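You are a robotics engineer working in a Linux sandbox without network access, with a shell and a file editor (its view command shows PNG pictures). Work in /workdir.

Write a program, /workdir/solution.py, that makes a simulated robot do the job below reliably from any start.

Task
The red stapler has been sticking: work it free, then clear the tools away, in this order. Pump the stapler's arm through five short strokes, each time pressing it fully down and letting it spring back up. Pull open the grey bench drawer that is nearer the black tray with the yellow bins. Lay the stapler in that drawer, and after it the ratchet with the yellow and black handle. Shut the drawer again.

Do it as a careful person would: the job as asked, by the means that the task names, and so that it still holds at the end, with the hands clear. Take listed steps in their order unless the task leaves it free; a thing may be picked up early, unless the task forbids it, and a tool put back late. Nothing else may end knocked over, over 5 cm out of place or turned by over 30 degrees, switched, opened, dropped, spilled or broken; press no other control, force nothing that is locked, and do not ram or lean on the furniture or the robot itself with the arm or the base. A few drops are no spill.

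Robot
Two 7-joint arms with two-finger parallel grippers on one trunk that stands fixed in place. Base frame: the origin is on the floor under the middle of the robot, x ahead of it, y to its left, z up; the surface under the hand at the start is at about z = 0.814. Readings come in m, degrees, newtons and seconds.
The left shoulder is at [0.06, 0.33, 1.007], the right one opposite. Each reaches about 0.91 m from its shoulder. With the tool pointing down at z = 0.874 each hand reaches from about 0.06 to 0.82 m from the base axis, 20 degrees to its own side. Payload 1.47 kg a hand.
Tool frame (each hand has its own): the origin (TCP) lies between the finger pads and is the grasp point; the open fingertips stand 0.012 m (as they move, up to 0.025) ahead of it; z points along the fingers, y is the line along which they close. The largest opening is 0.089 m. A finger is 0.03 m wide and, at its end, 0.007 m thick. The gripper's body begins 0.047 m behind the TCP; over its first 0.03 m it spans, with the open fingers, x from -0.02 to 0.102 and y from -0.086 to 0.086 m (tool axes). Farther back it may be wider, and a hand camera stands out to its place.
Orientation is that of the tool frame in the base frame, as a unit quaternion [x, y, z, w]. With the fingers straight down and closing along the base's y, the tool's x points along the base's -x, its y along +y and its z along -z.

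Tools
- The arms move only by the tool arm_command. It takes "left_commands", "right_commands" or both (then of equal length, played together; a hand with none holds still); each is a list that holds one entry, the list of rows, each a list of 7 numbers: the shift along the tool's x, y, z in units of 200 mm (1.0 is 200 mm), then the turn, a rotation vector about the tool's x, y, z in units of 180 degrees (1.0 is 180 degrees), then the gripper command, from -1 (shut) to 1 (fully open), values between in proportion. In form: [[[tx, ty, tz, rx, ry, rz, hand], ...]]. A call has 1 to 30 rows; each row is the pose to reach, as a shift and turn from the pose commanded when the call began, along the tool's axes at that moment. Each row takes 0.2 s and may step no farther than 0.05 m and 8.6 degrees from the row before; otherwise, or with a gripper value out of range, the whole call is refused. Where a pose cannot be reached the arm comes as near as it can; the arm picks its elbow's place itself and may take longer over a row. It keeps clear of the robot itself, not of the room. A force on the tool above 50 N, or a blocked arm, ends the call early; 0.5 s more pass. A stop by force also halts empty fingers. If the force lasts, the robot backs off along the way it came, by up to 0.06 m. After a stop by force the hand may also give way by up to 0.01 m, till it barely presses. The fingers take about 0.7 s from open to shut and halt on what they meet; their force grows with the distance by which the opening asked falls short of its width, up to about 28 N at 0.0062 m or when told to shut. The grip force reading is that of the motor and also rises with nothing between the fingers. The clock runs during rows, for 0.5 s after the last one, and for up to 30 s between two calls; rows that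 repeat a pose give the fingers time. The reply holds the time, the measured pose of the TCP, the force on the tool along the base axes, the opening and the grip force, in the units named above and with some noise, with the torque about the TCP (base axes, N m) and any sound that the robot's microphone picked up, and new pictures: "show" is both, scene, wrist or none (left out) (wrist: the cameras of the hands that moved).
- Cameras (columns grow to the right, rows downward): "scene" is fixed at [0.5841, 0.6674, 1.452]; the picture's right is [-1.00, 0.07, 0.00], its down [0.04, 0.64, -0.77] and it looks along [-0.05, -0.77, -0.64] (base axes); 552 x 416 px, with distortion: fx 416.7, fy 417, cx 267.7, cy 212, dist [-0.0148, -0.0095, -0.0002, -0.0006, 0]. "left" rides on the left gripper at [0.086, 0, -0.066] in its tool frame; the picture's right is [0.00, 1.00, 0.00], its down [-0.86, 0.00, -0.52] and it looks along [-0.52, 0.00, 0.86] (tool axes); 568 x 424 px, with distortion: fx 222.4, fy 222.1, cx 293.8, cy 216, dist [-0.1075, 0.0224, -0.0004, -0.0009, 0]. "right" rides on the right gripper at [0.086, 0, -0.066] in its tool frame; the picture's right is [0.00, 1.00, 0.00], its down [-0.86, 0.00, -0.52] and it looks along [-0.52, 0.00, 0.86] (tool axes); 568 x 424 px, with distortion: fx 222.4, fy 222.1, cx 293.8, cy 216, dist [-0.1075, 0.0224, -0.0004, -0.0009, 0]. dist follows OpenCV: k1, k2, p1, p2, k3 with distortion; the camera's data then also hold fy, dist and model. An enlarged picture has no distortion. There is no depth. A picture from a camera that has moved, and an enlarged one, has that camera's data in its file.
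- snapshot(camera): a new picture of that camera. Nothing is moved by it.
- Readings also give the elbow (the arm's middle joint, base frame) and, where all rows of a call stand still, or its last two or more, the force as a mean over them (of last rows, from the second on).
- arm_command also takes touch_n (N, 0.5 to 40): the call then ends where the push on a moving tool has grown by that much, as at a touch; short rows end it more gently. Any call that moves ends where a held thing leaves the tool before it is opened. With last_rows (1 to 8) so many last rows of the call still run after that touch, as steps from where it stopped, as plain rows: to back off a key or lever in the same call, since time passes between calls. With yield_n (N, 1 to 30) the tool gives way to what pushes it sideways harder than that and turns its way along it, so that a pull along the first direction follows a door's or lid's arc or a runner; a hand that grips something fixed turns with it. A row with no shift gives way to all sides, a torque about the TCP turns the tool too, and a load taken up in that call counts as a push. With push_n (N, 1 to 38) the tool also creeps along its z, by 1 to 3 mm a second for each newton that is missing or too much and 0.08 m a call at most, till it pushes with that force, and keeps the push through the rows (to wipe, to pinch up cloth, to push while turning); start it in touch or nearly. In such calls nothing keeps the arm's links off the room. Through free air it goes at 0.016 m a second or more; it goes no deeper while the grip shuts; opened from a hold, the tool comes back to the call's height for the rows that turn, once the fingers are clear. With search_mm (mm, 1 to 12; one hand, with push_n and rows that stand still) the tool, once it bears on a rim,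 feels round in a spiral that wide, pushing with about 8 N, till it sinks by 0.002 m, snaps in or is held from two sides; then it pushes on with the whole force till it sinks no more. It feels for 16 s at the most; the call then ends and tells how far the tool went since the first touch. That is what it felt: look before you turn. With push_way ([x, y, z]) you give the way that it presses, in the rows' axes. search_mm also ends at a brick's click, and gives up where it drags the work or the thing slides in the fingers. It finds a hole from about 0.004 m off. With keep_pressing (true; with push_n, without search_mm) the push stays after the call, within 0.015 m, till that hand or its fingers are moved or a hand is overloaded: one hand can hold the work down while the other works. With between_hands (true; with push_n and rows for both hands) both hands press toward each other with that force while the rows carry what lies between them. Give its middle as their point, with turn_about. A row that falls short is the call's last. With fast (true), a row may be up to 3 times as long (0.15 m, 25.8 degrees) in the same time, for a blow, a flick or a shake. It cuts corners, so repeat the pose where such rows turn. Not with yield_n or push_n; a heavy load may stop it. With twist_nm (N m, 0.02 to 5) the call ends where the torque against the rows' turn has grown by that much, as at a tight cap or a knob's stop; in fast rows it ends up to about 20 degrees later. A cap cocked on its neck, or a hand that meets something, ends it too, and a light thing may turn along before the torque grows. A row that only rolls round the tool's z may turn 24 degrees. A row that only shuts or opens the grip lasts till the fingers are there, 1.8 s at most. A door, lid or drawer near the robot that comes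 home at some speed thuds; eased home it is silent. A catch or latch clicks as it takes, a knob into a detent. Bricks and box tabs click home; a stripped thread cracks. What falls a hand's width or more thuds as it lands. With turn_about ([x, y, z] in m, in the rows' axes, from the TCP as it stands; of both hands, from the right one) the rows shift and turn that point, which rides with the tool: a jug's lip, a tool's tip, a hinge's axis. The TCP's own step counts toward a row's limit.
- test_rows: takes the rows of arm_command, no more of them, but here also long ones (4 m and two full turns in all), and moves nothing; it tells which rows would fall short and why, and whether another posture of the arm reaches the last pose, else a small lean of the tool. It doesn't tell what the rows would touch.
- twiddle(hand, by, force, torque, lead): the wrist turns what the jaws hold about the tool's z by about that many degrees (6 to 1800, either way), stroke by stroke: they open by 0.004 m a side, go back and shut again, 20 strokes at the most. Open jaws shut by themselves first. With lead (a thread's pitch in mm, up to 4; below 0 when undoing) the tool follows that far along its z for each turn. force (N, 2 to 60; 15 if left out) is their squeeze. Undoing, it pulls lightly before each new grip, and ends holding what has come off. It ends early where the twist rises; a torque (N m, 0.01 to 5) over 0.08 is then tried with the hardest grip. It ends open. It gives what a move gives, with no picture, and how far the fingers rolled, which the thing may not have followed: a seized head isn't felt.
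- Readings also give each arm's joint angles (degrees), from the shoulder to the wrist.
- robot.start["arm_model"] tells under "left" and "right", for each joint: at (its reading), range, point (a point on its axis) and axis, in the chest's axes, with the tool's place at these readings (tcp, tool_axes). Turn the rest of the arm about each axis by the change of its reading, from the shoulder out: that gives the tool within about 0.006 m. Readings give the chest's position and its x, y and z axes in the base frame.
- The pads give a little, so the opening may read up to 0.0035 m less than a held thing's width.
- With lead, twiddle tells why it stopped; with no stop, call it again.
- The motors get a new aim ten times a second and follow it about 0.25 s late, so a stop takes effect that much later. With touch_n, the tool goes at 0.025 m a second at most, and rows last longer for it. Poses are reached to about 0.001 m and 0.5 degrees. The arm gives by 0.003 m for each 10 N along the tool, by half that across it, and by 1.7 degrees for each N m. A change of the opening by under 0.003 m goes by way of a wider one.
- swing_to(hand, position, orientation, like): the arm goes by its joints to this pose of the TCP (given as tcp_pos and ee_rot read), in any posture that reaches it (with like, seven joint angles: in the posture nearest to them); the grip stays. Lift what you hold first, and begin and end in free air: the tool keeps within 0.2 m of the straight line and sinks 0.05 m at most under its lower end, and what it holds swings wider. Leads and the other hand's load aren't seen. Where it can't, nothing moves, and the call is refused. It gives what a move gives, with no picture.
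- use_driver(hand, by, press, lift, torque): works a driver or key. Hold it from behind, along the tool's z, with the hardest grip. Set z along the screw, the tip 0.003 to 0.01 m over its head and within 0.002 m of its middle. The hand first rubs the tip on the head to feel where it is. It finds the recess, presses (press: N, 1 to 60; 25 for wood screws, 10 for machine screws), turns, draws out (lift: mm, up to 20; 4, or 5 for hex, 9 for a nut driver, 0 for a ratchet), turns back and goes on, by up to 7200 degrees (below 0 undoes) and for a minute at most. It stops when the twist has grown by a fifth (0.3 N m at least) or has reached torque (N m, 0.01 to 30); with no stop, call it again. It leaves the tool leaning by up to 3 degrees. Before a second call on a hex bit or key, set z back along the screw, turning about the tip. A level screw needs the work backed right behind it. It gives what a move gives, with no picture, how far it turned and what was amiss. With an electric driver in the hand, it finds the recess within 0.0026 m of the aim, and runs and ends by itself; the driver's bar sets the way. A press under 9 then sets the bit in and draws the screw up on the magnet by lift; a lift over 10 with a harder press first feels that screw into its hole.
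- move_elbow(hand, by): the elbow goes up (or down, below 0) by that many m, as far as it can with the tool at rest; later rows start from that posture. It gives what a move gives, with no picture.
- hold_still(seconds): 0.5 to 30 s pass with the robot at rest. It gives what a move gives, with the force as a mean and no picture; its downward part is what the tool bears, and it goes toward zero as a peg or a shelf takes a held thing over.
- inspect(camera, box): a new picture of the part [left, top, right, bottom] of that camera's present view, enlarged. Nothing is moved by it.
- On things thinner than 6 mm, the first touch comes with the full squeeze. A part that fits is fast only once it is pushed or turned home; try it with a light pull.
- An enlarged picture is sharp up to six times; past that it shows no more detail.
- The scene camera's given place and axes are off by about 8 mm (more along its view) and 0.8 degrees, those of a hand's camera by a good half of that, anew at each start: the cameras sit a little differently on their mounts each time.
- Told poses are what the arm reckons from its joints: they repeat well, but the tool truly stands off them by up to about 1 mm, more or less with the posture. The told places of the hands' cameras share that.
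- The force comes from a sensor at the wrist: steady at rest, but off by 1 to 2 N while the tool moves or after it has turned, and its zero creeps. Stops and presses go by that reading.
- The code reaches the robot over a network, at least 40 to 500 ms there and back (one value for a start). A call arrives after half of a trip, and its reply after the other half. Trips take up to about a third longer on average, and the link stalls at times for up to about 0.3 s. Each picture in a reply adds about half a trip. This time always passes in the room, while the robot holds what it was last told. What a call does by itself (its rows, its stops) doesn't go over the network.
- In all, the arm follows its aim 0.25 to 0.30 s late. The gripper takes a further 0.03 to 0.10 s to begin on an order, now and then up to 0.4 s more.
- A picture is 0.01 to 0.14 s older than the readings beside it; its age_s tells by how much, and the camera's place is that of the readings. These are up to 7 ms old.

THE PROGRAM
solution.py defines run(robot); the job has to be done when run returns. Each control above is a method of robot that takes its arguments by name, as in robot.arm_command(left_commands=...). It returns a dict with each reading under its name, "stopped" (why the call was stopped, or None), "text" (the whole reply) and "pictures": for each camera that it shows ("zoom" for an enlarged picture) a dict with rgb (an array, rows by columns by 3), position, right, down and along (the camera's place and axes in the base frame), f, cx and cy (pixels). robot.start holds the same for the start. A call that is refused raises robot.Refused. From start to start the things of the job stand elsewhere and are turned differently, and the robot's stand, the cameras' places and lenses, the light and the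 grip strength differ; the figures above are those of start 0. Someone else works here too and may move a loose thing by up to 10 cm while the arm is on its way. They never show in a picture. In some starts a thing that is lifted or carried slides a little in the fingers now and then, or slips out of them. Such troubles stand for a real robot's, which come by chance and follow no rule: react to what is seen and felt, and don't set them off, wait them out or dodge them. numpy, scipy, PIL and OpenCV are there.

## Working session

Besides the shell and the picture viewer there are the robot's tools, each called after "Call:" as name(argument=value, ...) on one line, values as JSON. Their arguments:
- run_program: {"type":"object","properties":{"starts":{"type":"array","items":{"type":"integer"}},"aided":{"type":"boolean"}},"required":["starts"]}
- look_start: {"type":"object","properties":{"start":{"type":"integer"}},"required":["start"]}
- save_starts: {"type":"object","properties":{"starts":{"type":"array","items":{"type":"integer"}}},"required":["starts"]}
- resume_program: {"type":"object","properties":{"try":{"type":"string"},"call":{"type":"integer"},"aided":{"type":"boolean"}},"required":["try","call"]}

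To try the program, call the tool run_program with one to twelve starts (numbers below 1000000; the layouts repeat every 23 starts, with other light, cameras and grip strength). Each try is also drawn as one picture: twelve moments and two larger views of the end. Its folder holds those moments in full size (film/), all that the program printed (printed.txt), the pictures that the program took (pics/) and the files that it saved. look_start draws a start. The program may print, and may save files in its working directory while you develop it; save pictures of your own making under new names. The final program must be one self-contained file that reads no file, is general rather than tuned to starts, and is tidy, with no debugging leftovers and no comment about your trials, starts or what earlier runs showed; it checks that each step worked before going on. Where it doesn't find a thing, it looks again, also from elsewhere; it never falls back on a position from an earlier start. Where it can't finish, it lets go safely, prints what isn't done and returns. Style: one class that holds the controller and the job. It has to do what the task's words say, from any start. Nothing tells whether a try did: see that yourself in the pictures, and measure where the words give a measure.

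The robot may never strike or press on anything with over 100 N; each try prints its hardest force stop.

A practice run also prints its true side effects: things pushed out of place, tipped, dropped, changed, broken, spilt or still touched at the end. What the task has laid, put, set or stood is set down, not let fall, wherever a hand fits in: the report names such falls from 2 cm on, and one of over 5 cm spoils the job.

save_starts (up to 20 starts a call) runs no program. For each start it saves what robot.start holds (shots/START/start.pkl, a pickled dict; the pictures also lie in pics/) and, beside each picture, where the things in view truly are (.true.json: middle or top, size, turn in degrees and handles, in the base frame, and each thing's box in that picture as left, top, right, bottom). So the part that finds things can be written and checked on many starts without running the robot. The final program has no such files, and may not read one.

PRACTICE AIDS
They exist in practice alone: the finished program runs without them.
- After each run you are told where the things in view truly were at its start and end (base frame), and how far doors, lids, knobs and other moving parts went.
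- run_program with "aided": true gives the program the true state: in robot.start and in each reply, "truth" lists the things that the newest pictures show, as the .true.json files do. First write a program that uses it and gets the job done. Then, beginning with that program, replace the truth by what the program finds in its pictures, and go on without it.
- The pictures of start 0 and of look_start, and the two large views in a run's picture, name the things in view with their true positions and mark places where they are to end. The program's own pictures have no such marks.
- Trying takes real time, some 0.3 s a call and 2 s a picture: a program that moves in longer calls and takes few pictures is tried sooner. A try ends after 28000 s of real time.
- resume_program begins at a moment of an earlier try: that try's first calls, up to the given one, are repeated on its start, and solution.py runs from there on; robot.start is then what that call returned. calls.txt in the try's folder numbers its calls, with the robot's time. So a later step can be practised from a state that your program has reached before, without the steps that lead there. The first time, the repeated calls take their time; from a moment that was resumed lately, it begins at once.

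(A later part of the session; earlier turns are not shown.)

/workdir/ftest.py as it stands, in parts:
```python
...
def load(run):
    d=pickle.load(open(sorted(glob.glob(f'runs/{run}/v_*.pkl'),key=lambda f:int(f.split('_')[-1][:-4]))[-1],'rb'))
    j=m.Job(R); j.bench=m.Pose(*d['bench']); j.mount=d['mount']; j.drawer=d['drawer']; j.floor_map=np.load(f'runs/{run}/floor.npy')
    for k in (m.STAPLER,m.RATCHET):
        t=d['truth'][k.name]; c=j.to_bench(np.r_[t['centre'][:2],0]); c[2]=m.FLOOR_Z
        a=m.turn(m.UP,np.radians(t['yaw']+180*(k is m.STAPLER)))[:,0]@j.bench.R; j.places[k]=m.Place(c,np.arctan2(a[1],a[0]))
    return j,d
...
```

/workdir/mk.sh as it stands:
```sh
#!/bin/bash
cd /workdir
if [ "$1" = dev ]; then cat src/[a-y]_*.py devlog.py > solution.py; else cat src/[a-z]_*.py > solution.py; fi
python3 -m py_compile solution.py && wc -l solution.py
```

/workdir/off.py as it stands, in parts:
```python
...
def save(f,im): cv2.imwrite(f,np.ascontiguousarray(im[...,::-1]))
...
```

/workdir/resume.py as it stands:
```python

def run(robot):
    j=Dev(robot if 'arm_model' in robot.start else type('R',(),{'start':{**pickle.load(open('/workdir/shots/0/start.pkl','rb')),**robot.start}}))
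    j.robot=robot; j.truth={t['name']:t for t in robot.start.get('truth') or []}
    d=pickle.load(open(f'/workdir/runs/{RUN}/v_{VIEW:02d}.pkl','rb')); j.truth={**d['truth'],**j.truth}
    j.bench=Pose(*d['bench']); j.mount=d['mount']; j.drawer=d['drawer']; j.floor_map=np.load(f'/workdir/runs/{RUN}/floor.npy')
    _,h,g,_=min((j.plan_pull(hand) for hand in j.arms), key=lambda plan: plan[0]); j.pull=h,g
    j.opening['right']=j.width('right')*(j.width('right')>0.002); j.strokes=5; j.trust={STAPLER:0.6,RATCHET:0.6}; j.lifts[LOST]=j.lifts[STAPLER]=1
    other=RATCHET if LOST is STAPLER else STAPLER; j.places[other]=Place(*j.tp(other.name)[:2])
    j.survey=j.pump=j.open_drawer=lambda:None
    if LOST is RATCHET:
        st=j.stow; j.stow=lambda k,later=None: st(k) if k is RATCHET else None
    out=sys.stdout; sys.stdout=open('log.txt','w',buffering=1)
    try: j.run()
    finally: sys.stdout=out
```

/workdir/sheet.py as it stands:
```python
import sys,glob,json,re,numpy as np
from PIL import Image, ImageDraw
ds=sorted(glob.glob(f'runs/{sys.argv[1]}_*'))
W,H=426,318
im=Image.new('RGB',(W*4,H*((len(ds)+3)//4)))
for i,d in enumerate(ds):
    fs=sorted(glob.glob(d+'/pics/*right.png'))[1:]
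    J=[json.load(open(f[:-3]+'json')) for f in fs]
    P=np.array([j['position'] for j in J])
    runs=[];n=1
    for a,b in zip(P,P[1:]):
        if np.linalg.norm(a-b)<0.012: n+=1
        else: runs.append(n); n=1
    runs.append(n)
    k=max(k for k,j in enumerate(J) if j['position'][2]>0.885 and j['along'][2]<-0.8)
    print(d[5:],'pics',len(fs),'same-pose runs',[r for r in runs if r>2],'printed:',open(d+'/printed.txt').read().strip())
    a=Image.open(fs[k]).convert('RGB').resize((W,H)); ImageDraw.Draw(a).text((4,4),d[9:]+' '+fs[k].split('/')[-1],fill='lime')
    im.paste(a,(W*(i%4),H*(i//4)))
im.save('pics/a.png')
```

View /workdir/pics/a1.png

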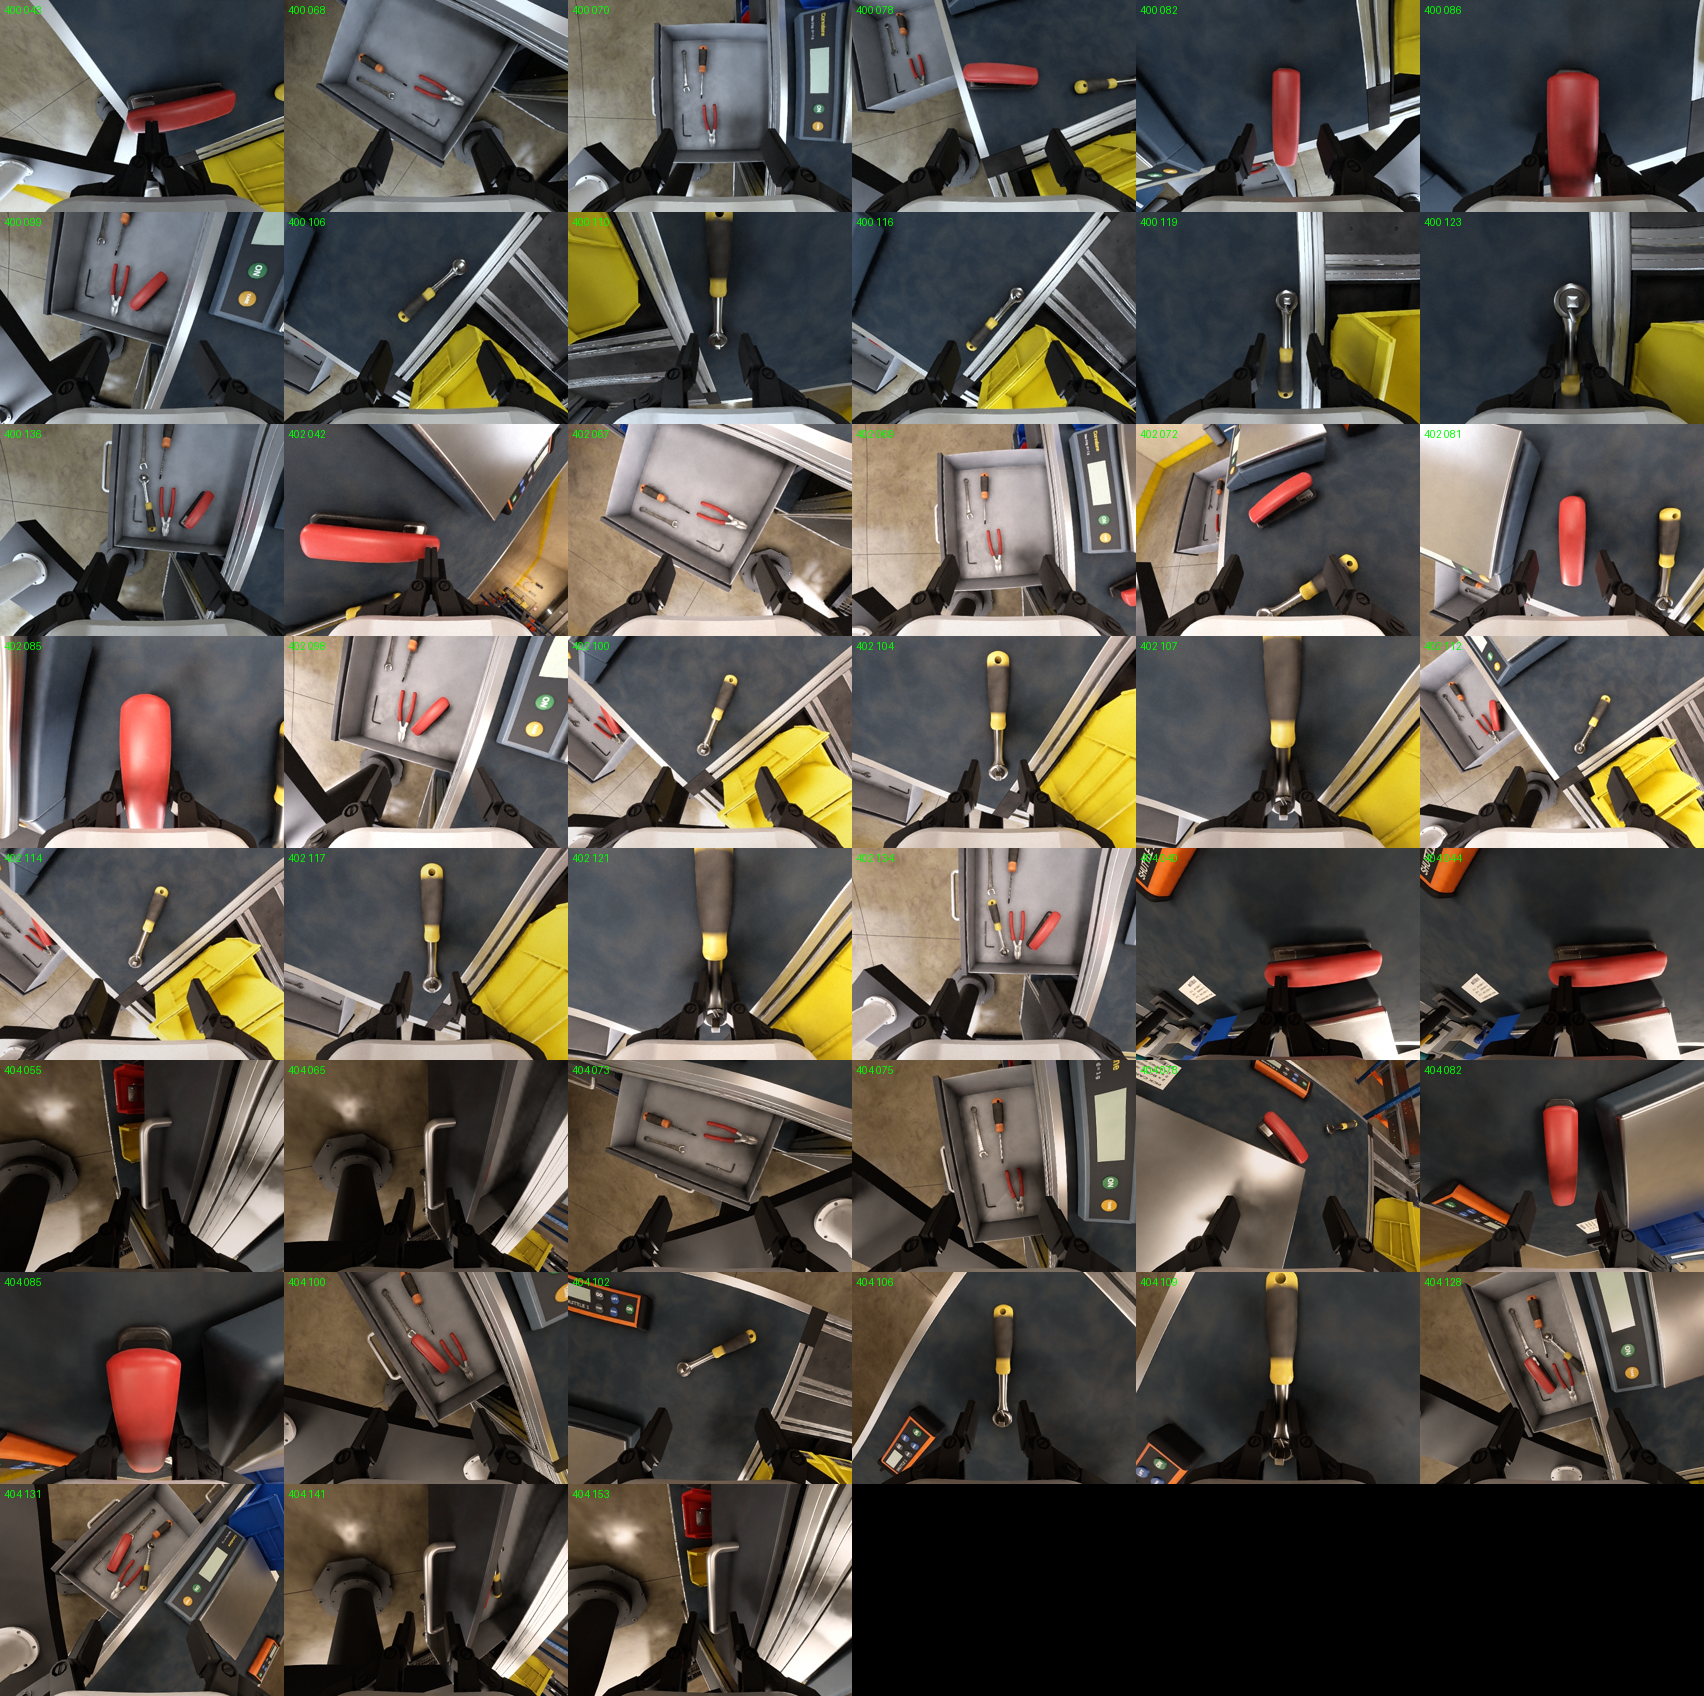

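View /workdir/pics/a2.png

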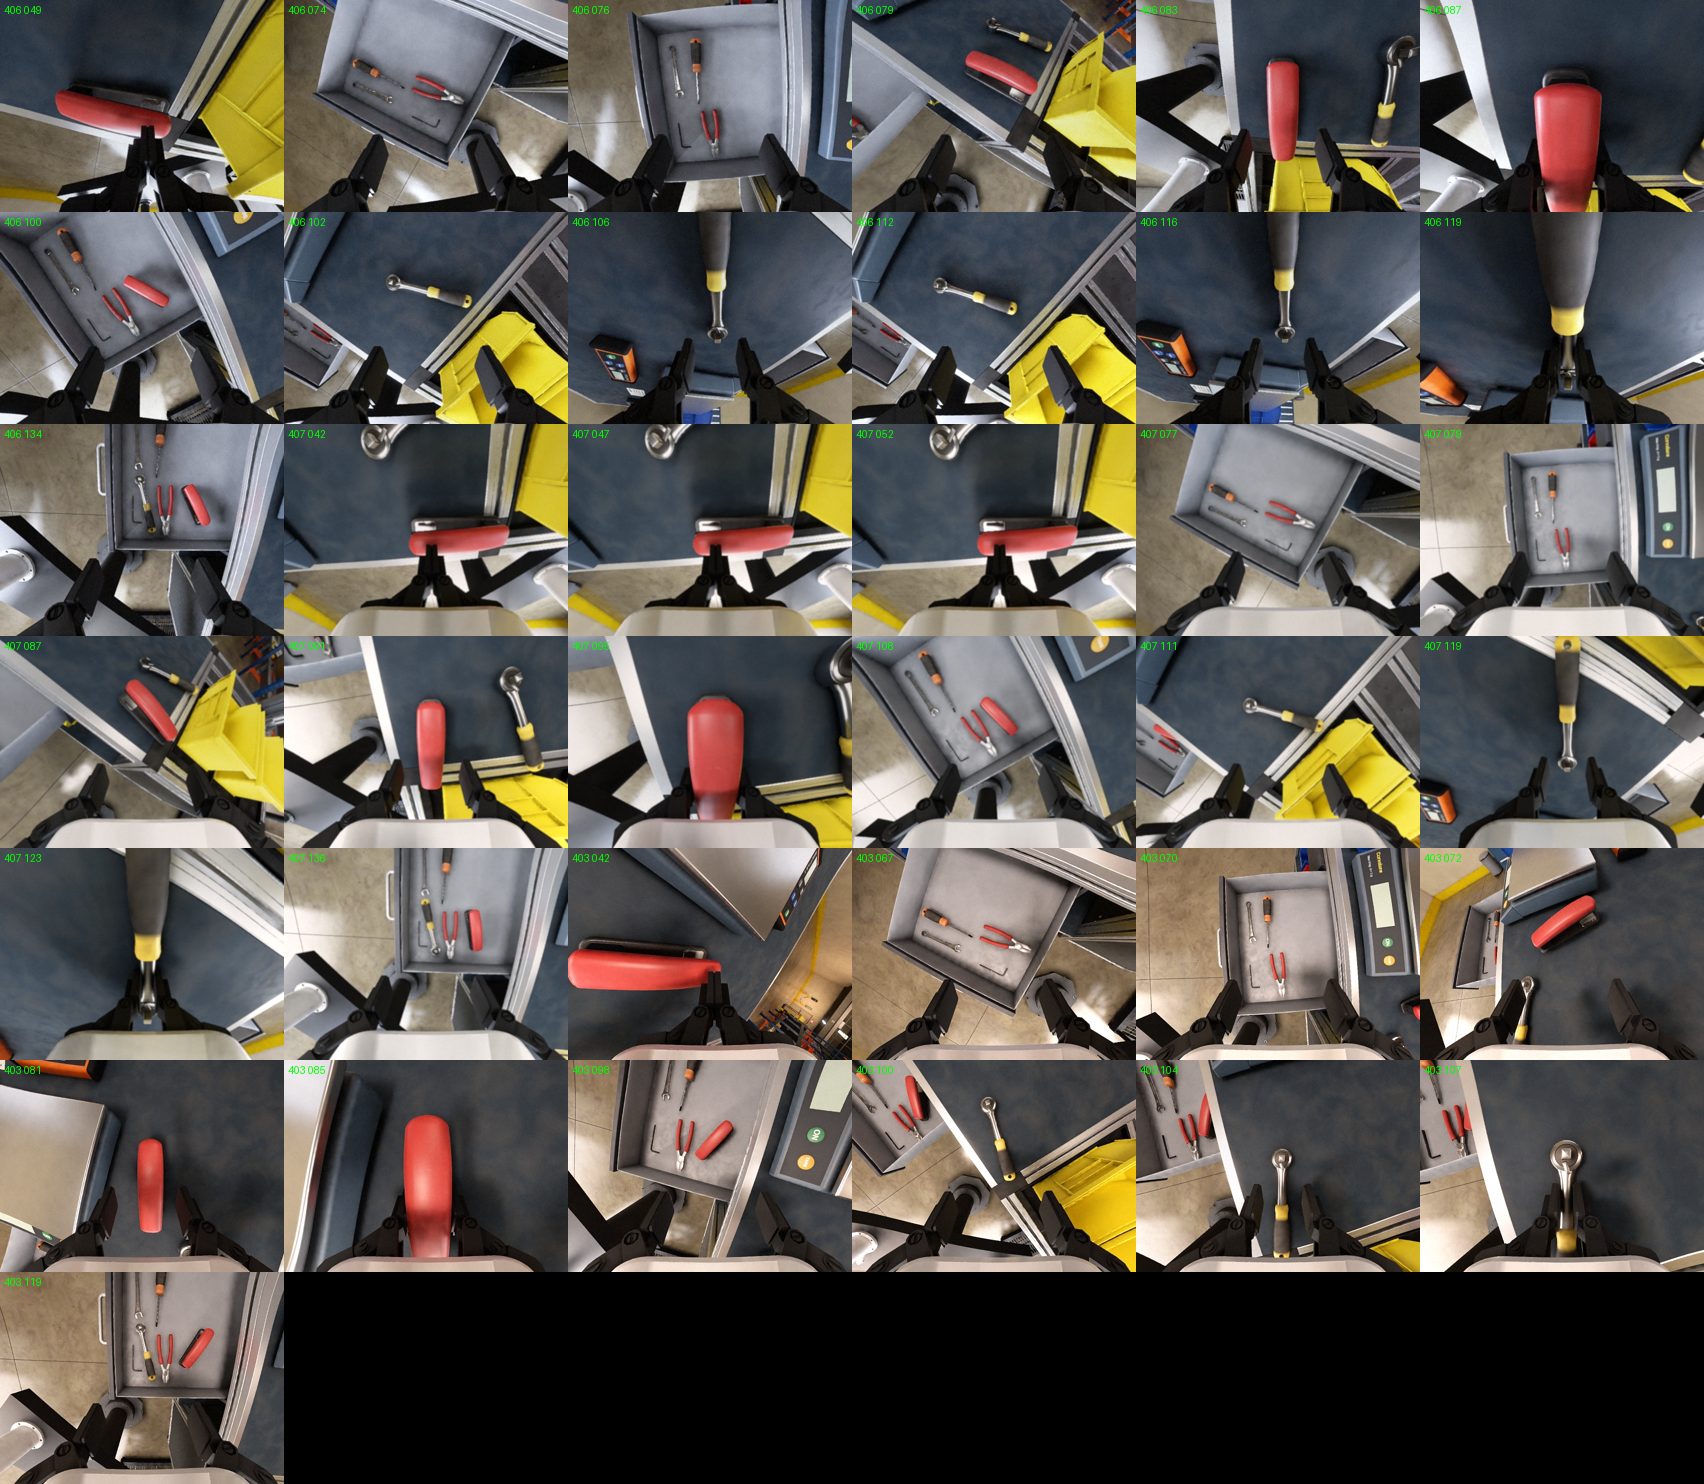

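Call:
run_program(starts=[412,413,414,415,416,417,418,419,420,421,422])

```text
start 412: the program ran to its end; ended at 328 s after 151 calls; force stops 0; side effects: none; picture: runs/047_start412/film.png
truly, at the start (base frame, m): stapler arm middle [0.805, -0.231, 0.867], turned to -0.0 degrees (shut 0.0, open 9.0); right bench drawer middle [0.945, 0.018, 0.679], slid to 0.0 (shut 0.0, open 0.36); stapler middle [0.806, -0.232, 0.842], turned 128.0 degrees; ratchet middle [0.557, -0.187, 0.842], turned -134.0 degrees; parts bin middle [0.449, -0.568, 0.877], turned -134.0 degrees; parts bin middle [0.568, -0.45, 0.877], turned -135.0 degrees
truly, at the end (base frame, m): stapler arm middle [0.952, -0.128, 0.69], turned to -0.0 degrees (shut 0.0, open 9.0); right bench drawer middle [0.945, 0.018, 0.679], slid to 0.0 (shut 0.0, open 0.36); parts bin middle [0.449, -0.568, 0.877], turned -134.0 degrees; parts bin middle [0.568, -0.45, 0.877], turned -135.0 degrees
truly, parts that move: stapler arm turns from 0 (shut) to 9 (open) degrees: -0 at the start, -0 to 9 on the way, -0 at the end; right bench drawer slides from 0 (shut) to 360 (open) mm: 0 at the start, 0 to 344.2 on the way, 0 at the end; remote power key slides from 0 (shut) to 2 (open) mm: -0 at the start, -0 to -0 on the way, -0 at the end; tare key slides from 0 (shut) to 2 (open) mm: -0 at the start, -0 to -0 on the way, -0 at the end; down key slides from 0 (shut) to 2 (open) mm: -0 at the start, -0 to -0 on the way, -0 at the end; lift key slides from 0 (shut) to 2 (open) mm: -0 at the start, -0 to -0 on the way, -0 at the end; come key slides from 0 (shut) to 2 (open) mm: -0 at the start, -0 to -0 on the way, -0 at the end; scale power key slides from 0 (shut) to 2 (open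) mm: -0 at the start, -0 to -0 on the way, -0 at the end
Stopped, since the drawer did not go home. Not done: shut the drawer.

start 413: the program ran to its end; ended at 270 s after 140 calls; force stops 0; side effects: none; picture: runs/047_start413/film.png
truly, at the start (base frame, m): stapler arm middle [0.593, -0.507, 0.867], turned to -0.0 degrees (shut 0.0, open 9.0); right bench drawer middle [0.698, -0.23, 0.679], slid to 0.0 (shut 0.0, open 0.36); stapler middle [0.593, -0.508, 0.842], turned 101.0 degrees; ratchet middle [0.695, -0.733, 0.842], turned 8.0 degrees; tare key middle [0.582, -0.228, 0.869], slid to -0.0 (shut 0.0, open 0.002); parts bin middle [0.321, -0.698, 0.877], turned -135.0 degrees; scale power key middle [0.61, -0.2, 0.869], slid to -0.0 (shut 0.0, open 0.002)
truly, at the end (base frame, m): stapler arm middle [0.805, -0.222, 0.69], turned to -0.0 degrees (shut 0.0, open 9.0); right bench drawer middle [0.698, -0.23, 0.679], slid to -0.0 (shut 0.0, open 0.36); stapler middle [0.806, -0.223, 0.665], turned 150.0 degrees; ratchet middle [0.722, -0.337, 0.665], turned 60.0 degrees; parts bin middle [0.321, -0.698, 0.877], turned -135.0 degrees; parts bin middle [0.202, -0.815, 0.877], turned -134.0 degrees
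truly, parts that move: stapler arm turns from 0 (shut) to 9 (open) degrees: -0 at the start, -0 to 9 on the way, -0 at the end; right bench drawer slides from 0 (shut) to 360 (open) mm: 0 at the start, 0 to 329.2 on the way, -0 at the end; tare key slides from 0 (shut) to 2 (open) mm: -0 at the start, -0 to -0 on the way, -0 at the end; scale power key slides from 0 (shut) to 2 (open) mm: -0 at the start, -0 to -0 on the way, -0 at the end; remote power key slides from 0 (shut) to 2 (open) mm: -0 at the start, -0 to -0 on the way, -0 at the end; down key slides from 0 (shut) to 2 (open) mm: -0 at the start, -0 to -0 on the way, -0 at the end; lift key slides from 0 (shut) to 2 (open) mm: -0 at the start, -0 to -0 on the way, -0 at the end; come key slides from 0 (shut) to 2 (open) mm: -0 at the start, -0 to -0 on the way, -0 at the end

start 414: the program ran to its end; ended at 277 s after 119 calls; force stops 0; side effects: none; picture: runs/047_start414/film.png
truly, at the start (base frame, m): stapler arm middle [0.636, -0.138, 0.867], turned to -0.0 degrees (shut 0.0, open 9.0); right bench drawer middle [0.875, -0.053, 0.679], slid to 0.0 (shut 0.0, open 0.36); stapler middle [0.636, -0.139, 0.842], turned 75.0 degrees; ratchet middle [0.738, -0.373, 0.842], turned 112.0 degrees
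truly, at the end (base frame, m): right bench drawer middle [0.875, -0.053, 0.679], slid to -0.0 (shut 0.0, open 0.36); parts bin middle [0.378, -0.638, 0.877], turned -134.0 degrees; parts bin middle [0.497, -0.521, 0.877], turned -135.0 degrees
truly, parts that move: stapler arm turns from 0 (shut) to 9 (open) degrees: -0 at the start, -0 to 9 on the way, -0 at the end; right bench drawer slides from 0 (shut) to 360 (open) mm: 0 at the start, 0 to 342.3 on the way, -0 at the end; tare key slides from 0 (shut) to 2 (open) mm: -0 at the start, -0 to -0 on the way, -0 at the end; scale power key slides from 0 (shut) to 2 (open) mm: -0 at the start, -0 to -0 on the way, -0 at the end; remote power key slides from 0 (shut) to 2 (open) mm: -0 at the start, -0 to -0 on the way, -0 at the end; down key slides from 0 (shut) to 2 (open) mm: -0 at the start, -0 to -0 on the way, -0 at the end; lift key slides from 0 (shut) to 2 (open) mm: -0 at the start, -0 to -0 on the way, -0 at the end; come key slides from 0 (shut) to 2 (open) mm: -0 at the start, -0 to -0 on the way, -0 at the end

start 415: the program ran to its end; ended at 271 s after 116 calls; force stops 0; side effects: none; picture: runs/047_start415/film.png
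truly, at the start (base frame, m): stapler arm middle [0.722, -0.348, 0.867], turned to -0.0 degrees (shut 0.0, open 9.0); right bench drawer middle [0.945, -0.053, 0.679], slid to 0.0 (shut 0.0, open 0.36); stapler middle [0.723, -0.348, 0.842], turned 172.0 degrees; ratchet middle [0.627, -0.21, 0.842], turned 38.0 degrees; parts bin middle [0.449, -0.638, 0.877], turned -134.0 degrees; parts bin middle [0.568, -0.521, 0.877], turned -135.0 degrees
truly, at the end (base frame, m): stapler arm middle [0.936, -0.187, 0.69], turned to -0.0 degrees (shut 0.0, open 9.0); right bench drawer middle [0.945, -0.053, 0.679], slid to 0.0 (shut 0.0, open 0.36); parts bin middle [0.449, -0.638, 0.877], turned -134.0 degrees; parts bin middle [0.568, -0.521, 0.877], turned -135.0 degrees
truly, parts that move: stapler arm turns from 0 (shut) to 9 (open) degrees: -0 at the start, -0 to 9 on the way, -0 at the end; right bench drawer slides from 0 (shut) to 360 (open) mm: 0 at the start, 0 to 344.2 on the way, 0 at the end; tare key slides from 0 (shut) to 2 (open) mm: -0 at the start, -0 to -0 on the way, -0 at the end; scale power key slides from 0 (shut) to 2 (open) mm: -0 at the start, -0 to -0 on the way, -0 at the end; remote power key slides from 0 (shut) to 2 (open) mm: -0 at the start, -0 to -0 on the way, -0 at the end; down key slides from 0 (shut) to 2 (open) mm: -0 at the start, -0 to -0 on the way, -0 at the end; lift key slides from 0 (shut) to 2 (open) mm: -0 at the start, -0 to -0 on the way, -0 at the end; come key slides from 0 (shut) to 2 (open) mm: -0 at the start, -0 to -0 on the way, -0 at the end

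start 416: the program ran to its end; ended at 258 s after 130 calls; force stops 0; side effects: none; picture: runs/047_start416/film.png
truly, at the start (base frame, m): stapler arm middle [0.764, -0.137, 0.867], turned to -0.0 degrees (shut 0.0, open 9.0); right bench drawer middle [0.981, -0.018, 0.679], slid to 0.0 (shut 0.0, open 0.36); stapler middle [0.763, -0.136, 0.842], turned -15.0 degrees; ratchet middle [0.627, -0.28, 0.842], turned 147.0 degrees
truly, at the end (base frame, m): right bench drawer middle [0.981, -0.018, 0.679], slid to 0.0 (shut 0.0, open 0.36); ratchet middle [0.867, -0.041, 0.665], turned -119.0 degrees; parts bin middle [0.484, -0.603, 0.877], turned -134.0 degrees; parts bin middle [0.603, -0.486, 0.877], turned -135.0 degrees
truly, parts that move: stapler arm turns from 0 (shut) to 9 (open) degrees: -0 at the start, -0 to 9 on the way, -0 at the end; right bench drawer slides from 0 (shut) to 360 (open) mm: 0 at the start, 0 to 346.7 on the way, 0 at the end; tare key slides from 0 (shut) to 2 (open) mm: -0 at the start, -0 to -0 on the way, -0 at the end; scale power key slides from 0 (shut) to 2 (open) mm: -0 at the start, -0 to -0 on the way, -0 at the end; remote power key slides from 0 (shut) to 2 (open) mm: -0 at the start, -0 to -0 on the way, -0 at the end; down key slides from 0 (shut) to 2 (open) mm: -0 at the start, -0 to -0 on the way, -0 at the end; lift key slides from 0 (shut) to 2 (open) mm: -0 at the start, -0 to -0 on the way, -0 at the end; come key slides from 0 (shut) to 2 (open) mm: -0 at the start, -0 to -0 on the way, -0 at the end

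start 417: the program ran to its end; ended at 287 s after 139 calls; force stops 0; side effects: none; picture: runs/047_start417/film.png
truly, at the start (base frame, m): stapler arm middle [0.628, -0.317, 0.867], turned to -0.0 degrees (shut 0.0, open 9.0); right bench drawer middle [0.875, -0.053, 0.679], slid to 0.0 (shut 0.0, open 0.36); stapler middle [0.628, -0.318, 0.842], turned 74.0 degrees; ratchet middle [0.798, -0.505, 0.842], turned 86.0 degrees; parts bin middle [0.378, -0.638, 0.877], turned -134.0 degrees; parts bin middle [0.497, -0.521, 0.877], turned -135.0 degrees
truly, at the end (base frame, m): right bench drawer middle [0.875, -0.053, 0.679], slid to 0.0 (shut 0.0, open 0.36); parts bin middle [0.378, -0.638, 0.877], turned -134.0 degrees; parts bin middle [0.497, -0.521, 0.877], turned -135.0 degrees
truly, parts that move: stapler arm turns from 0 (shut) to 9 (open) degrees: -0 at the start, -0 to 9 on the way, -0 at the end; right bench drawer slides from 0 (shut) to 360 (open) mm: 0 at the start, 0 to 345.2 on the way, 0 at the end; tare key slides from 0 (shut) to 2 (open) mm: -0 at the start, -0 to -0 on the way, -0 at the end; scale power key slides from 0 (shut) to 2 (open) mm: -0 at the start, -0 to -0 on the way, -0 at the end; down key slides from 0 (shut) to 2 (open) mm: -0 at the start, -0 to -0 on the way, -0 at the end; lift key slides from 0 (shut) to 2 (open) mm: -0 at the start, -0 to -0 on the way, -0 at the end; remote power key slides from 0 (shut) to 2 (open) mm: -0 at the start, -0 to -0 on the way, -0 at the end; come key slides from 0 (shut) to 2 (open) mm: -0 at the start, -0 to -0 on the way, -0 at the end

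start 418: the program ran to its end; ended at 258 s after 113 calls; force stops 0; side effects: none; picture: runs/047_start418/film.png
truly, at the start (base frame, m): stapler arm middle [0.919, -0.38, 0.867], turned to -0.0 degrees (shut 0.0, open 9.0); right bench drawer middle [0.91, -0.018, 0.679], slid to 0.0 (shut 0.0, open 0.36); stapler middle [0.917, -0.38, 0.842], turned -5.0 degrees; ratchet middle [0.65, -0.242, 0.842], turned 70.0 degrees; parts bin middle [0.414, -0.603, 0.877], turned -134.0 degrees; parts bin middle [0.533, -0.486, 0.877], turned -135.0 degrees
truly, at the end (base frame, m): stapler arm middle [0.977, -0.109, 0.69], turned to -0.0 degrees (shut 0.0, open 9.0); right bench drawer middle [0.91, -0.018, 0.679], slid to 0.0 (shut 0.0, open 0.36); parts bin middle [0.414, -0.603, 0.877], turned -134.0 degrees; parts bin middle [0.533, -0.486, 0.877], turned -135.0 degrees
truly, parts that move: stapler arm turns from 0 (shut) to 9 (open) degrees: -0 at the start, -0 to 9 on the way, -0 at the end; right bench drawer slides from 0 (shut) to 360 (open) mm: 0 at the start, 0 to 346.5 on the way, 0 at the end; tare key slides from 0 (shut) to 2 (open) mm: -0 at the start, -0 to -0 on the way, -0 at the end; scale power key slides from 0 (shut) to 2 (open) mm: -0 at the start, -0 to -0 on the way, -0 at the end; remote power key slides from 0 (shut) to 2 (open) mm: -0 at the start, -0 to -0 on the way, -0 at the end; down key slides from 0 (shut) to 2 (open) mm: -0 at the start, -0 to -0 on the way, -0 at the end; lift key slides from 0 (shut) to 2 (open) mm: -0 at the start, -0 to -0 on the way, -0 at the end; come key slides from 0 (shut) to 2 (open) mm: -0 at the start, -0 to -0 on the way, -0 at the end

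start 419: the program ran to its end; ended at 246 s after 118 calls; force stops 0; side effects: none; picture: runs/047_start419/film.png
truly, at the start (base frame, m): stapler arm middle [0.631, -0.367, 0.867], turned to -0.0 degrees (shut 0.0, open 9.0); right bench drawer middle [0.91, -0.088, 0.679], slid to 0.0 (shut 0.0, open 0.36); stapler middle [0.632, -0.366, 0.842], turned -122.0 degrees; ratchet middle [0.757, -0.467, 0.842], turned 146.0 degrees; parts bin middle [0.533, -0.556, 0.877], turned -135.0 degrees; parts bin middle [0.414, -0.674, 0.877], turned -134.0 degrees
truly, at the end (base frame, m): right bench drawer middle [0.91, -0.088, 0.679], slid to -0.0 (shut 0.0, open 0.36); parts bin middle [0.414, -0.674, 0.877], turned -134.0 degrees; parts bin middle [0.533, -0.556, 0.877], turned -135.0 degrees
truly, parts that move: stapler arm turns from 0 (shut) to 9 (open) degrees: -0 at the start, -0 to 9 on the way, -0 at the end; right bench drawer slides from 0 (shut) to 360 (open) mm: 0 at the start, 0 to 347.8 on the way, -0 at the end; tare key slides from 0 (shut) to 2 (open) mm: -0 at the start, -0 to -0 on the way, -0 at the end; scale power key slides from 0 (shut) to 2 (open) mm: -0 at the start, -0 to -0 on the way, -0 at the end

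start 420: the program ran to its end; ended at 298 s after 128 calls; force stops 0; side effects: none; picture: runs/047_start420/film.png
truly, at the start (base frame, m): stapler arm middle [0.655, -0.266, 0.867], turned to -0.0 degrees (shut 0.0, open 9.0); right bench drawer middle [0.839, -0.018, 0.679], slid to 0.0 (shut 0.0, open 0.36); stapler middle [0.656, -0.266, 0.842], turned -174.0 degrees; ratchet middle [0.554, -0.21, 0.842], turned 50.0 degrees; parts bin middle [0.343, -0.603, 0.877], turned -134.0 degrees; parts bin middle [0.462, -0.486, 0.877], turned -135.0 degrees; tare key middle [0.723, -0.016, 0.869], slid to -0.0 (shut 0.0, open 0.002)
truly, at the end (base frame, m): stapler arm middle [0.831, -0.154, 0.69], turned to -0.0 degrees (shut 0.0, open 9.0); right bench drawer middle [0.839, -0.018, 0.679], slid to -0.0 (shut 0.0, open 0.36); parts bin middle [0.343, -0.603, 0.877], turned -134.0 degrees; parts bin middle [0.462, -0.486, 0.877], turned -135.0 degrees
truly, parts that move: stapler arm turns from 0 (shut) to 9 (open) degrees: -0 at the start, -0 to 9 on the way, -0 at the end; right bench drawer slides from 0 (shut) to 360 (open) mm: 0 at the start, 0 to 345.9 on the way, -0 at the end; tare key slides from 0 (shut) to 2 (open) mm: -0 at the start, -0 to -0 on the way, -0 at the end; remote power key slides from 0 (shut) to 2 (open) mm: -0 at the start, -0 to -0 on the way, -0 at the end; scale power key slides from 0 (shut) to 2 (open) mm: -0 at the start, -0 to -0 on the way, -0 at the end; down key slides from 0 (shut) to 2 (open) mm: -0 at the start, -0 to -0 on the way, -0 at the end; lift key slides from 0 (shut) to 2 (open) mm: -0 at the start, -0 to -0 on the way, -0 at the end; come key slides from 0 (shut) to 2 (open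) mm: -0 at the start, -0 to -0 on the way, -0 at the end

start 421: the program ran to its end; ended at 273 s after 111 calls; force stops 0; side effects: none; picture: runs/047_start421/film.png
truly, at the start (base frame, m): stapler arm middle [0.749, -0.349, 0.867], turned to -0.0 degrees (shut 0.0, open 9.0); right bench drawer middle [0.839, -0.088, 0.679], slid to 0.0 (shut 0.0, open 0.36); stapler middle [0.75, -0.35, 0.842], turned 139.0 degrees; ratchet middle [0.656, -0.401, 0.842], turned 137.0 degrees; parts bin middle [0.343, -0.674, 0.877], turned -134.0 degrees; parts bin middle [0.462, -0.556, 0.877], turned -135.0 degrees; tare key middle [0.723, -0.086, 0.869], slid to -0.0 (shut 0.0, open 0.002)
truly, at the end (base frame, m): stapler arm middle [0.828, -0.246, 0.69], turned to -0.0 degrees (shut 0.0, open 9.0); right bench drawer middle [0.839, -0.088, 0.679], slid to -0.0 (shut 0.0, open 0.36); parts bin middle [0.462, -0.556, 0.877], turned -135.0 degrees; parts bin middle [0.343, -0.674, 0.877], turned -134.0 degrees
truly, parts that move: stapler arm turns from 0 (shut) to 9 (open) degrees: -0 at the start, -0 to 9 on the way, -0 at the end; right bench drawer slides from 0 (shut) to 360 (open) mm: 0 at the start, 0 to 347.1 on the way, -0 at the end; tare key slides from 0 (shut) to 2 (open) mm: -0 at the start, -0 to -0 on the way, -0 at the end; scale power key slides from 0 (shut) to 2 (open) mm: -0 at the start, -0 to -0 on the way, -0 at the end; remote power key slides from 0 (shut) to 2 (open) mm: -0 at the start, -0 to -0 on the way, -0 at the end; down key slides from 0 (shut) to 2 (open) mm: -0 at the start, -0 to -0 on the way, -0 at the end; lift key slides from 0 (shut) to 2 (open) mm: -0 at the start, -0 to -0 on the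 way, -0 at the end; come key slides from 0 (shut) to 2 (open) mm: -0 at the start, -0 to -0 on the way, -0 at the end

start 422: the program ran to its end; ended at 240 s after 115 calls; force stops 0; side effects: none; picture: runs/047_start422/film.png
truly, at the start (base frame, m): stapler arm middle [0.735, -0.183, 0.867], turned to -0.0 degrees (shut 0.0, open 9.0); right bench drawer middle [0.91, 0.053, 0.679], slid to 0.0 (shut 0.0, open 0.36); stapler middle [0.734, -0.182, 0.842], turned -12.0 degrees; ratchet middle [0.611, -0.222, 0.842], turned 150.0 degrees; parts bin middle [0.414, -0.532, 0.877], turned -134.0 degrees; parts bin middle [0.533, -0.415, 0.877], turned -135.0 degrees; rugged tablet middle [0.577, -0.998, 1.021], turned -135.0 degrees; clamp lever middle [0.511, -1.017, 0.93], turned to 0.0 degrees (shut 0.0, open 75.0); tablet holder middle [0.584, -1.006, 0.912], slid to -0.0 (shut 0.0, open 0.06)
truly, at the end (base frame, m): right bench drawer middle [0.91, 0.053, 0.679], slid to 0.0 (shut 0.0, open 0.36); parts bin middle [0.414, -0.532, 0.877], turned -134.0 degrees; parts bin middle [0.533, -0.415, 0.877], turned -135.0 degrees
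truly, parts that move: stapler arm turns from 0 (shut) to 9 (open) degrees: -0 at the start, -0 to 9 on the way, -0 at the end; right bench drawer slides from 0 (shut) to 360 (open) mm: 0 at the start, 0 to 345.4 on the way, 0 at the end; clamp lever turns from 0 (shut) to 75 (open) degrees: 0 at the start, 0 to 0 on the way, 0 at the end; tablet holder slides from 0 (shut) to 60 (open) mm: -0 at the start, -0 to -0 on the way, -0 at the end; tare key slides from 0 (shut) to 2 (open) mm: -0 at the start, -0 to -0 on the way, -0 at the end; remote power key slides from 0 (shut) to 2 (open) mm: -0 at the start, -0 to -0 on the way, -0 at the end; scale power key slides from 0 (shut) to 2 (open) mm: -0 at the start, -0 to -0 on the way, -0 at the end; down key slides from 0 (shut) to 2 (open) mm: -0 at the start, -0 to -0 on the way, -0 at the end
```

```bash
cd /workdir && d=runs/047_start412; ls $d; tail -55 $d/calls.txt | cut -c1-160; ls $d/pics | grep left | grep png; cat mkres.sh; python3 sheet.py 047
```

```text
calls.txt
film
film.png
pics
printed.txt
solution.py
97 218.6 s arm_command
98 219.9 s arm_command
99 222.0 s swing_to
100 223.7 s arm_command
101 225.9 s arm_command
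102 227.4 s arm_command
103 227.8 s snapshot
104 229.1 s arm_command
105 231.8 s arm_command
106 233.7 s arm_command
107 240.0 s arm_command
108 245.1 s arm_command
109 247.8 s arm_command
110 249.3 s arm_command
111 251.3 s arm_command
112 252.8 s arm_command
113 253.2 s snapshot
114 254.8 s arm_command
115 256.1 s arm_command
116 258.4 s arm_command
117 260.1 s arm_command
118 261.2 s swing_to
119 262.9 s arm_command
120 265.1 s arm_command
121 266.6 s arm_command
122 267.0 s snapshot
123 268.3 s arm_command
124 271.0 s arm_command
125 272.7 s arm_command
126 278.9 s arm_command
127 281.3 s arm_command
128 282.7 s arm_command
129 284.5 s arm_command
130 286.0 s arm_command
131 286.4 s snapshot
132 288.0 s arm_command
133 289.3 s arm_command
134 291.8 s arm_command
135 293.6 s arm_command
136 294.7 s swing_to
137 296.4 s arm_command
138 298.7 s arm_command
139 300.1 s arm_command
140 300.5 s snapshot
141 301.9 s arm_command
142 304.4 s arm_command
143 306.1 s arm_command
144 312.3 s arm_command
145 314.7 s arm_command
146 316.2 s arm_command
147 318.3 s arm_command
148 319.8 s arm_command
149 320.1 s snapshot
150 326.0 s arm_command
151 327.6 s arm_command
000_left.png
053_left.png
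064_left.png
130_left.png
142_left.png
152_left.png
162_left.png
172_left.png
182_left.png
#!/bin/bash
# mkres.sh RUN VIEW LOST
cd /workdir; ./mk.sh dev >/dev/null; echo "RUN,VIEW,LOST='$1',$2,$3" >> solution.py; cat resume.py >> solution.py
047_start412 pics 21 same-pose runs [6] printed: Stopped, since the drawer did not go home. Not done: shut the drawer.
047_start413 pics 27 same-pose runs [6] printed: 
047_start414 pics 23 same-pose runs [6] printed: 
047_start415 pics 21 same-pose runs [6] printed: 
047_start416 pics 26 same-pose runs [6] printed: 
047_start417 pics 27 same-pose runs [6] printed: 
047_start418 pics 21 same-pose runs [6] printed: 
047_start419 pics 21 same-pose runs [6] printed: 
047_start420 pics 24 same-pose runs [6] printed: 
047_start421 pics 21 same-pose runs [6] printed: 
047_start422 pics 21 same-pose runs [6] printed: 
```

View /workdir/runs/047_start412/film.png

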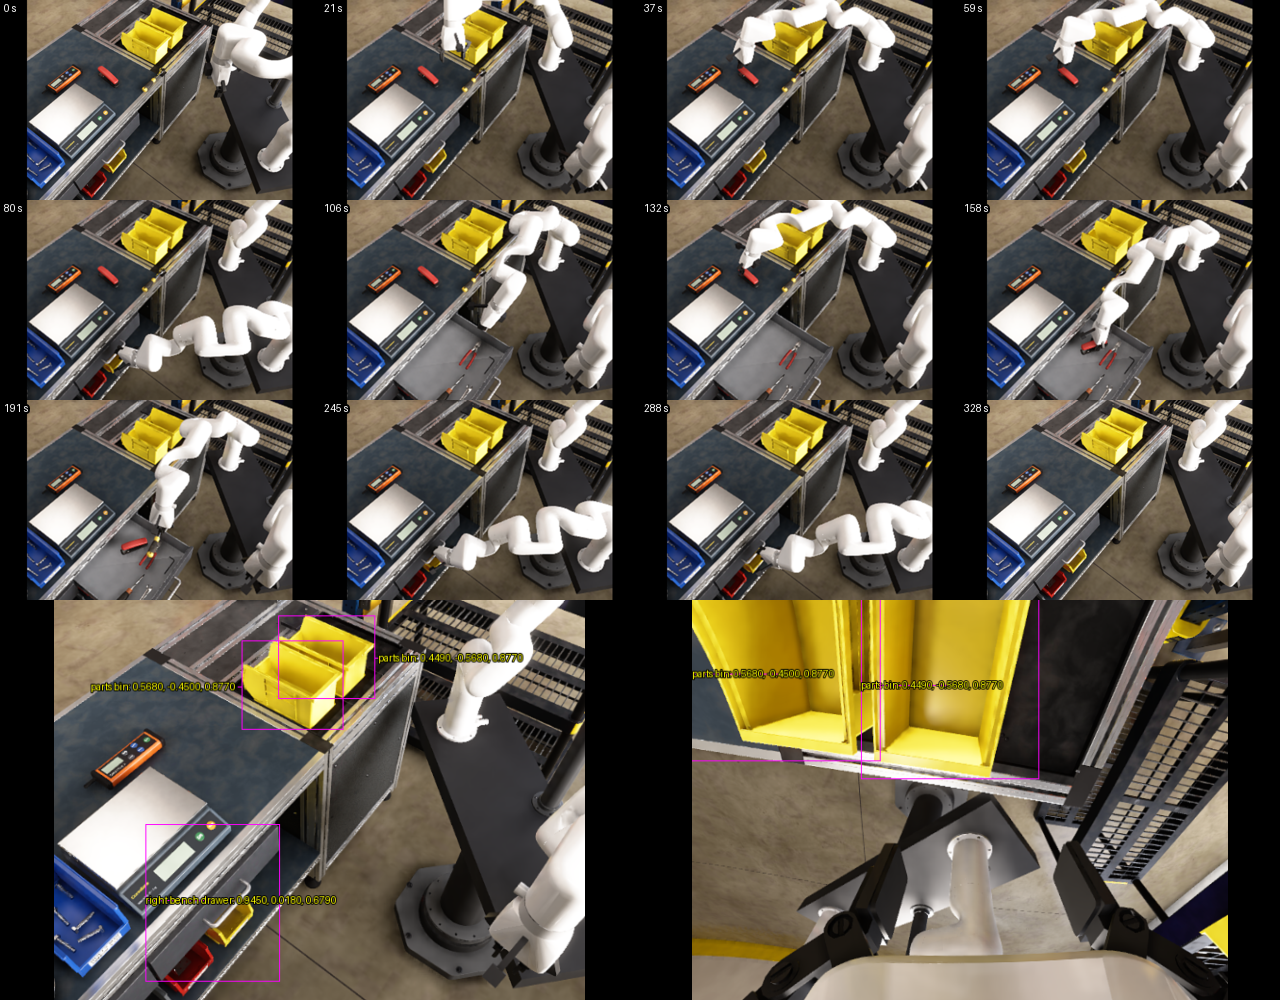

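```bash
cd /workdir && cp pics/a.png pics/sheet047.png && python3 - <<'E'
from PIL import Image, ImageDraw
import json
d='runs/047_start412/pics/'
fs=['053','064','130','142','152','162']
im=Image.new('RGB',(568*3,424*2))
for i,f in enumerate(fs):
    a=Image.open(d+f+'_left.png').convert('RGB'); ImageDraw.Draw(a).text((4,4),f,fill='lime'); im.paste(a,(568*(i%3),424*(i//3)))
    j=json.load(open(d+f+'_left.json')); print(f,j.get('position'))
im.save('pics/b.png')
E
cat resume.py; cat mk.sh; ls src
```

```text
053 [0.7946, 0.2921, 0.7845]
064 [0.5523, 0.5365, 0.7854]
130 [0.552, 0.5357, 0.7844]
142 [0.7954, 0.2914, 0.7849]
152 [0.7915, 0.2953, 0.7842]
162 [0.7958, 0.2906, 0.7855]

def run(robot):
    j=Dev(robot if 'arm_model' in robot.start else type('R',(),{'start':{**pickle.load(open('/workdir/shots/0/start.pkl','rb')),**robot.start}}))
    j.robot=robot; j.truth={t['name']:t for t in robot.start.get('truth') or []}
    d=pickle.load(open(f'/workdir/runs/{RUN}/v_{VIEW:02d}.pkl','rb')); j.truth={**d['truth'],**j.truth}
    j.bench=Pose(*d['bench']); j.mount=d['mount']; j.drawer=d['drawer']; j.floor_map=np.load(f'/workdir/runs/{RUN}/floor.npy')
    _,h,g,_=min((j.plan_pull(hand) for hand in j.arms), key=lambda plan: plan[0]); j.pull=h,g
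    j.opening['right']=j.width('right')*(j.width('right')>0.002); j.strokes=5; j.trust={STAPLER:0.6,RATCHET:0.6}; j.lifts[LOST]=j.lifts[STAPLER]=1
    other=RATCHET if LOST is STAPLER else STAPLER; j.places[other]=Place(*j.tp(other.name)[:2])
    j.survey=j.pump=j.open_drawer=lambda:None
    if LOST is RATCHET:
        st=j.stow; j.stow=lambda k,later=None: st(k) if k is RATCHET else None
    out=sys.stdout; sys.stdout=open('log.txt','w',buffering=1)
    try: j.run()
    finally: sys.stdout=out
#!/bin/bash
cd /workdir
if [ "$1" = dev ]; then cat src/[a-y]_*.py devlog.py > solution.py; else cat src/[a-z]_*.py > solution.py; fi
python3 -m py_compile solution.py && wc -l solution.py
a_head.py
b_robot.py
c_bench.py
d_tools.py
e_hold.py
f_pump.py
g_drawer.py
h_slip.py
i_stow.py
j_job.py
z_run.py
```

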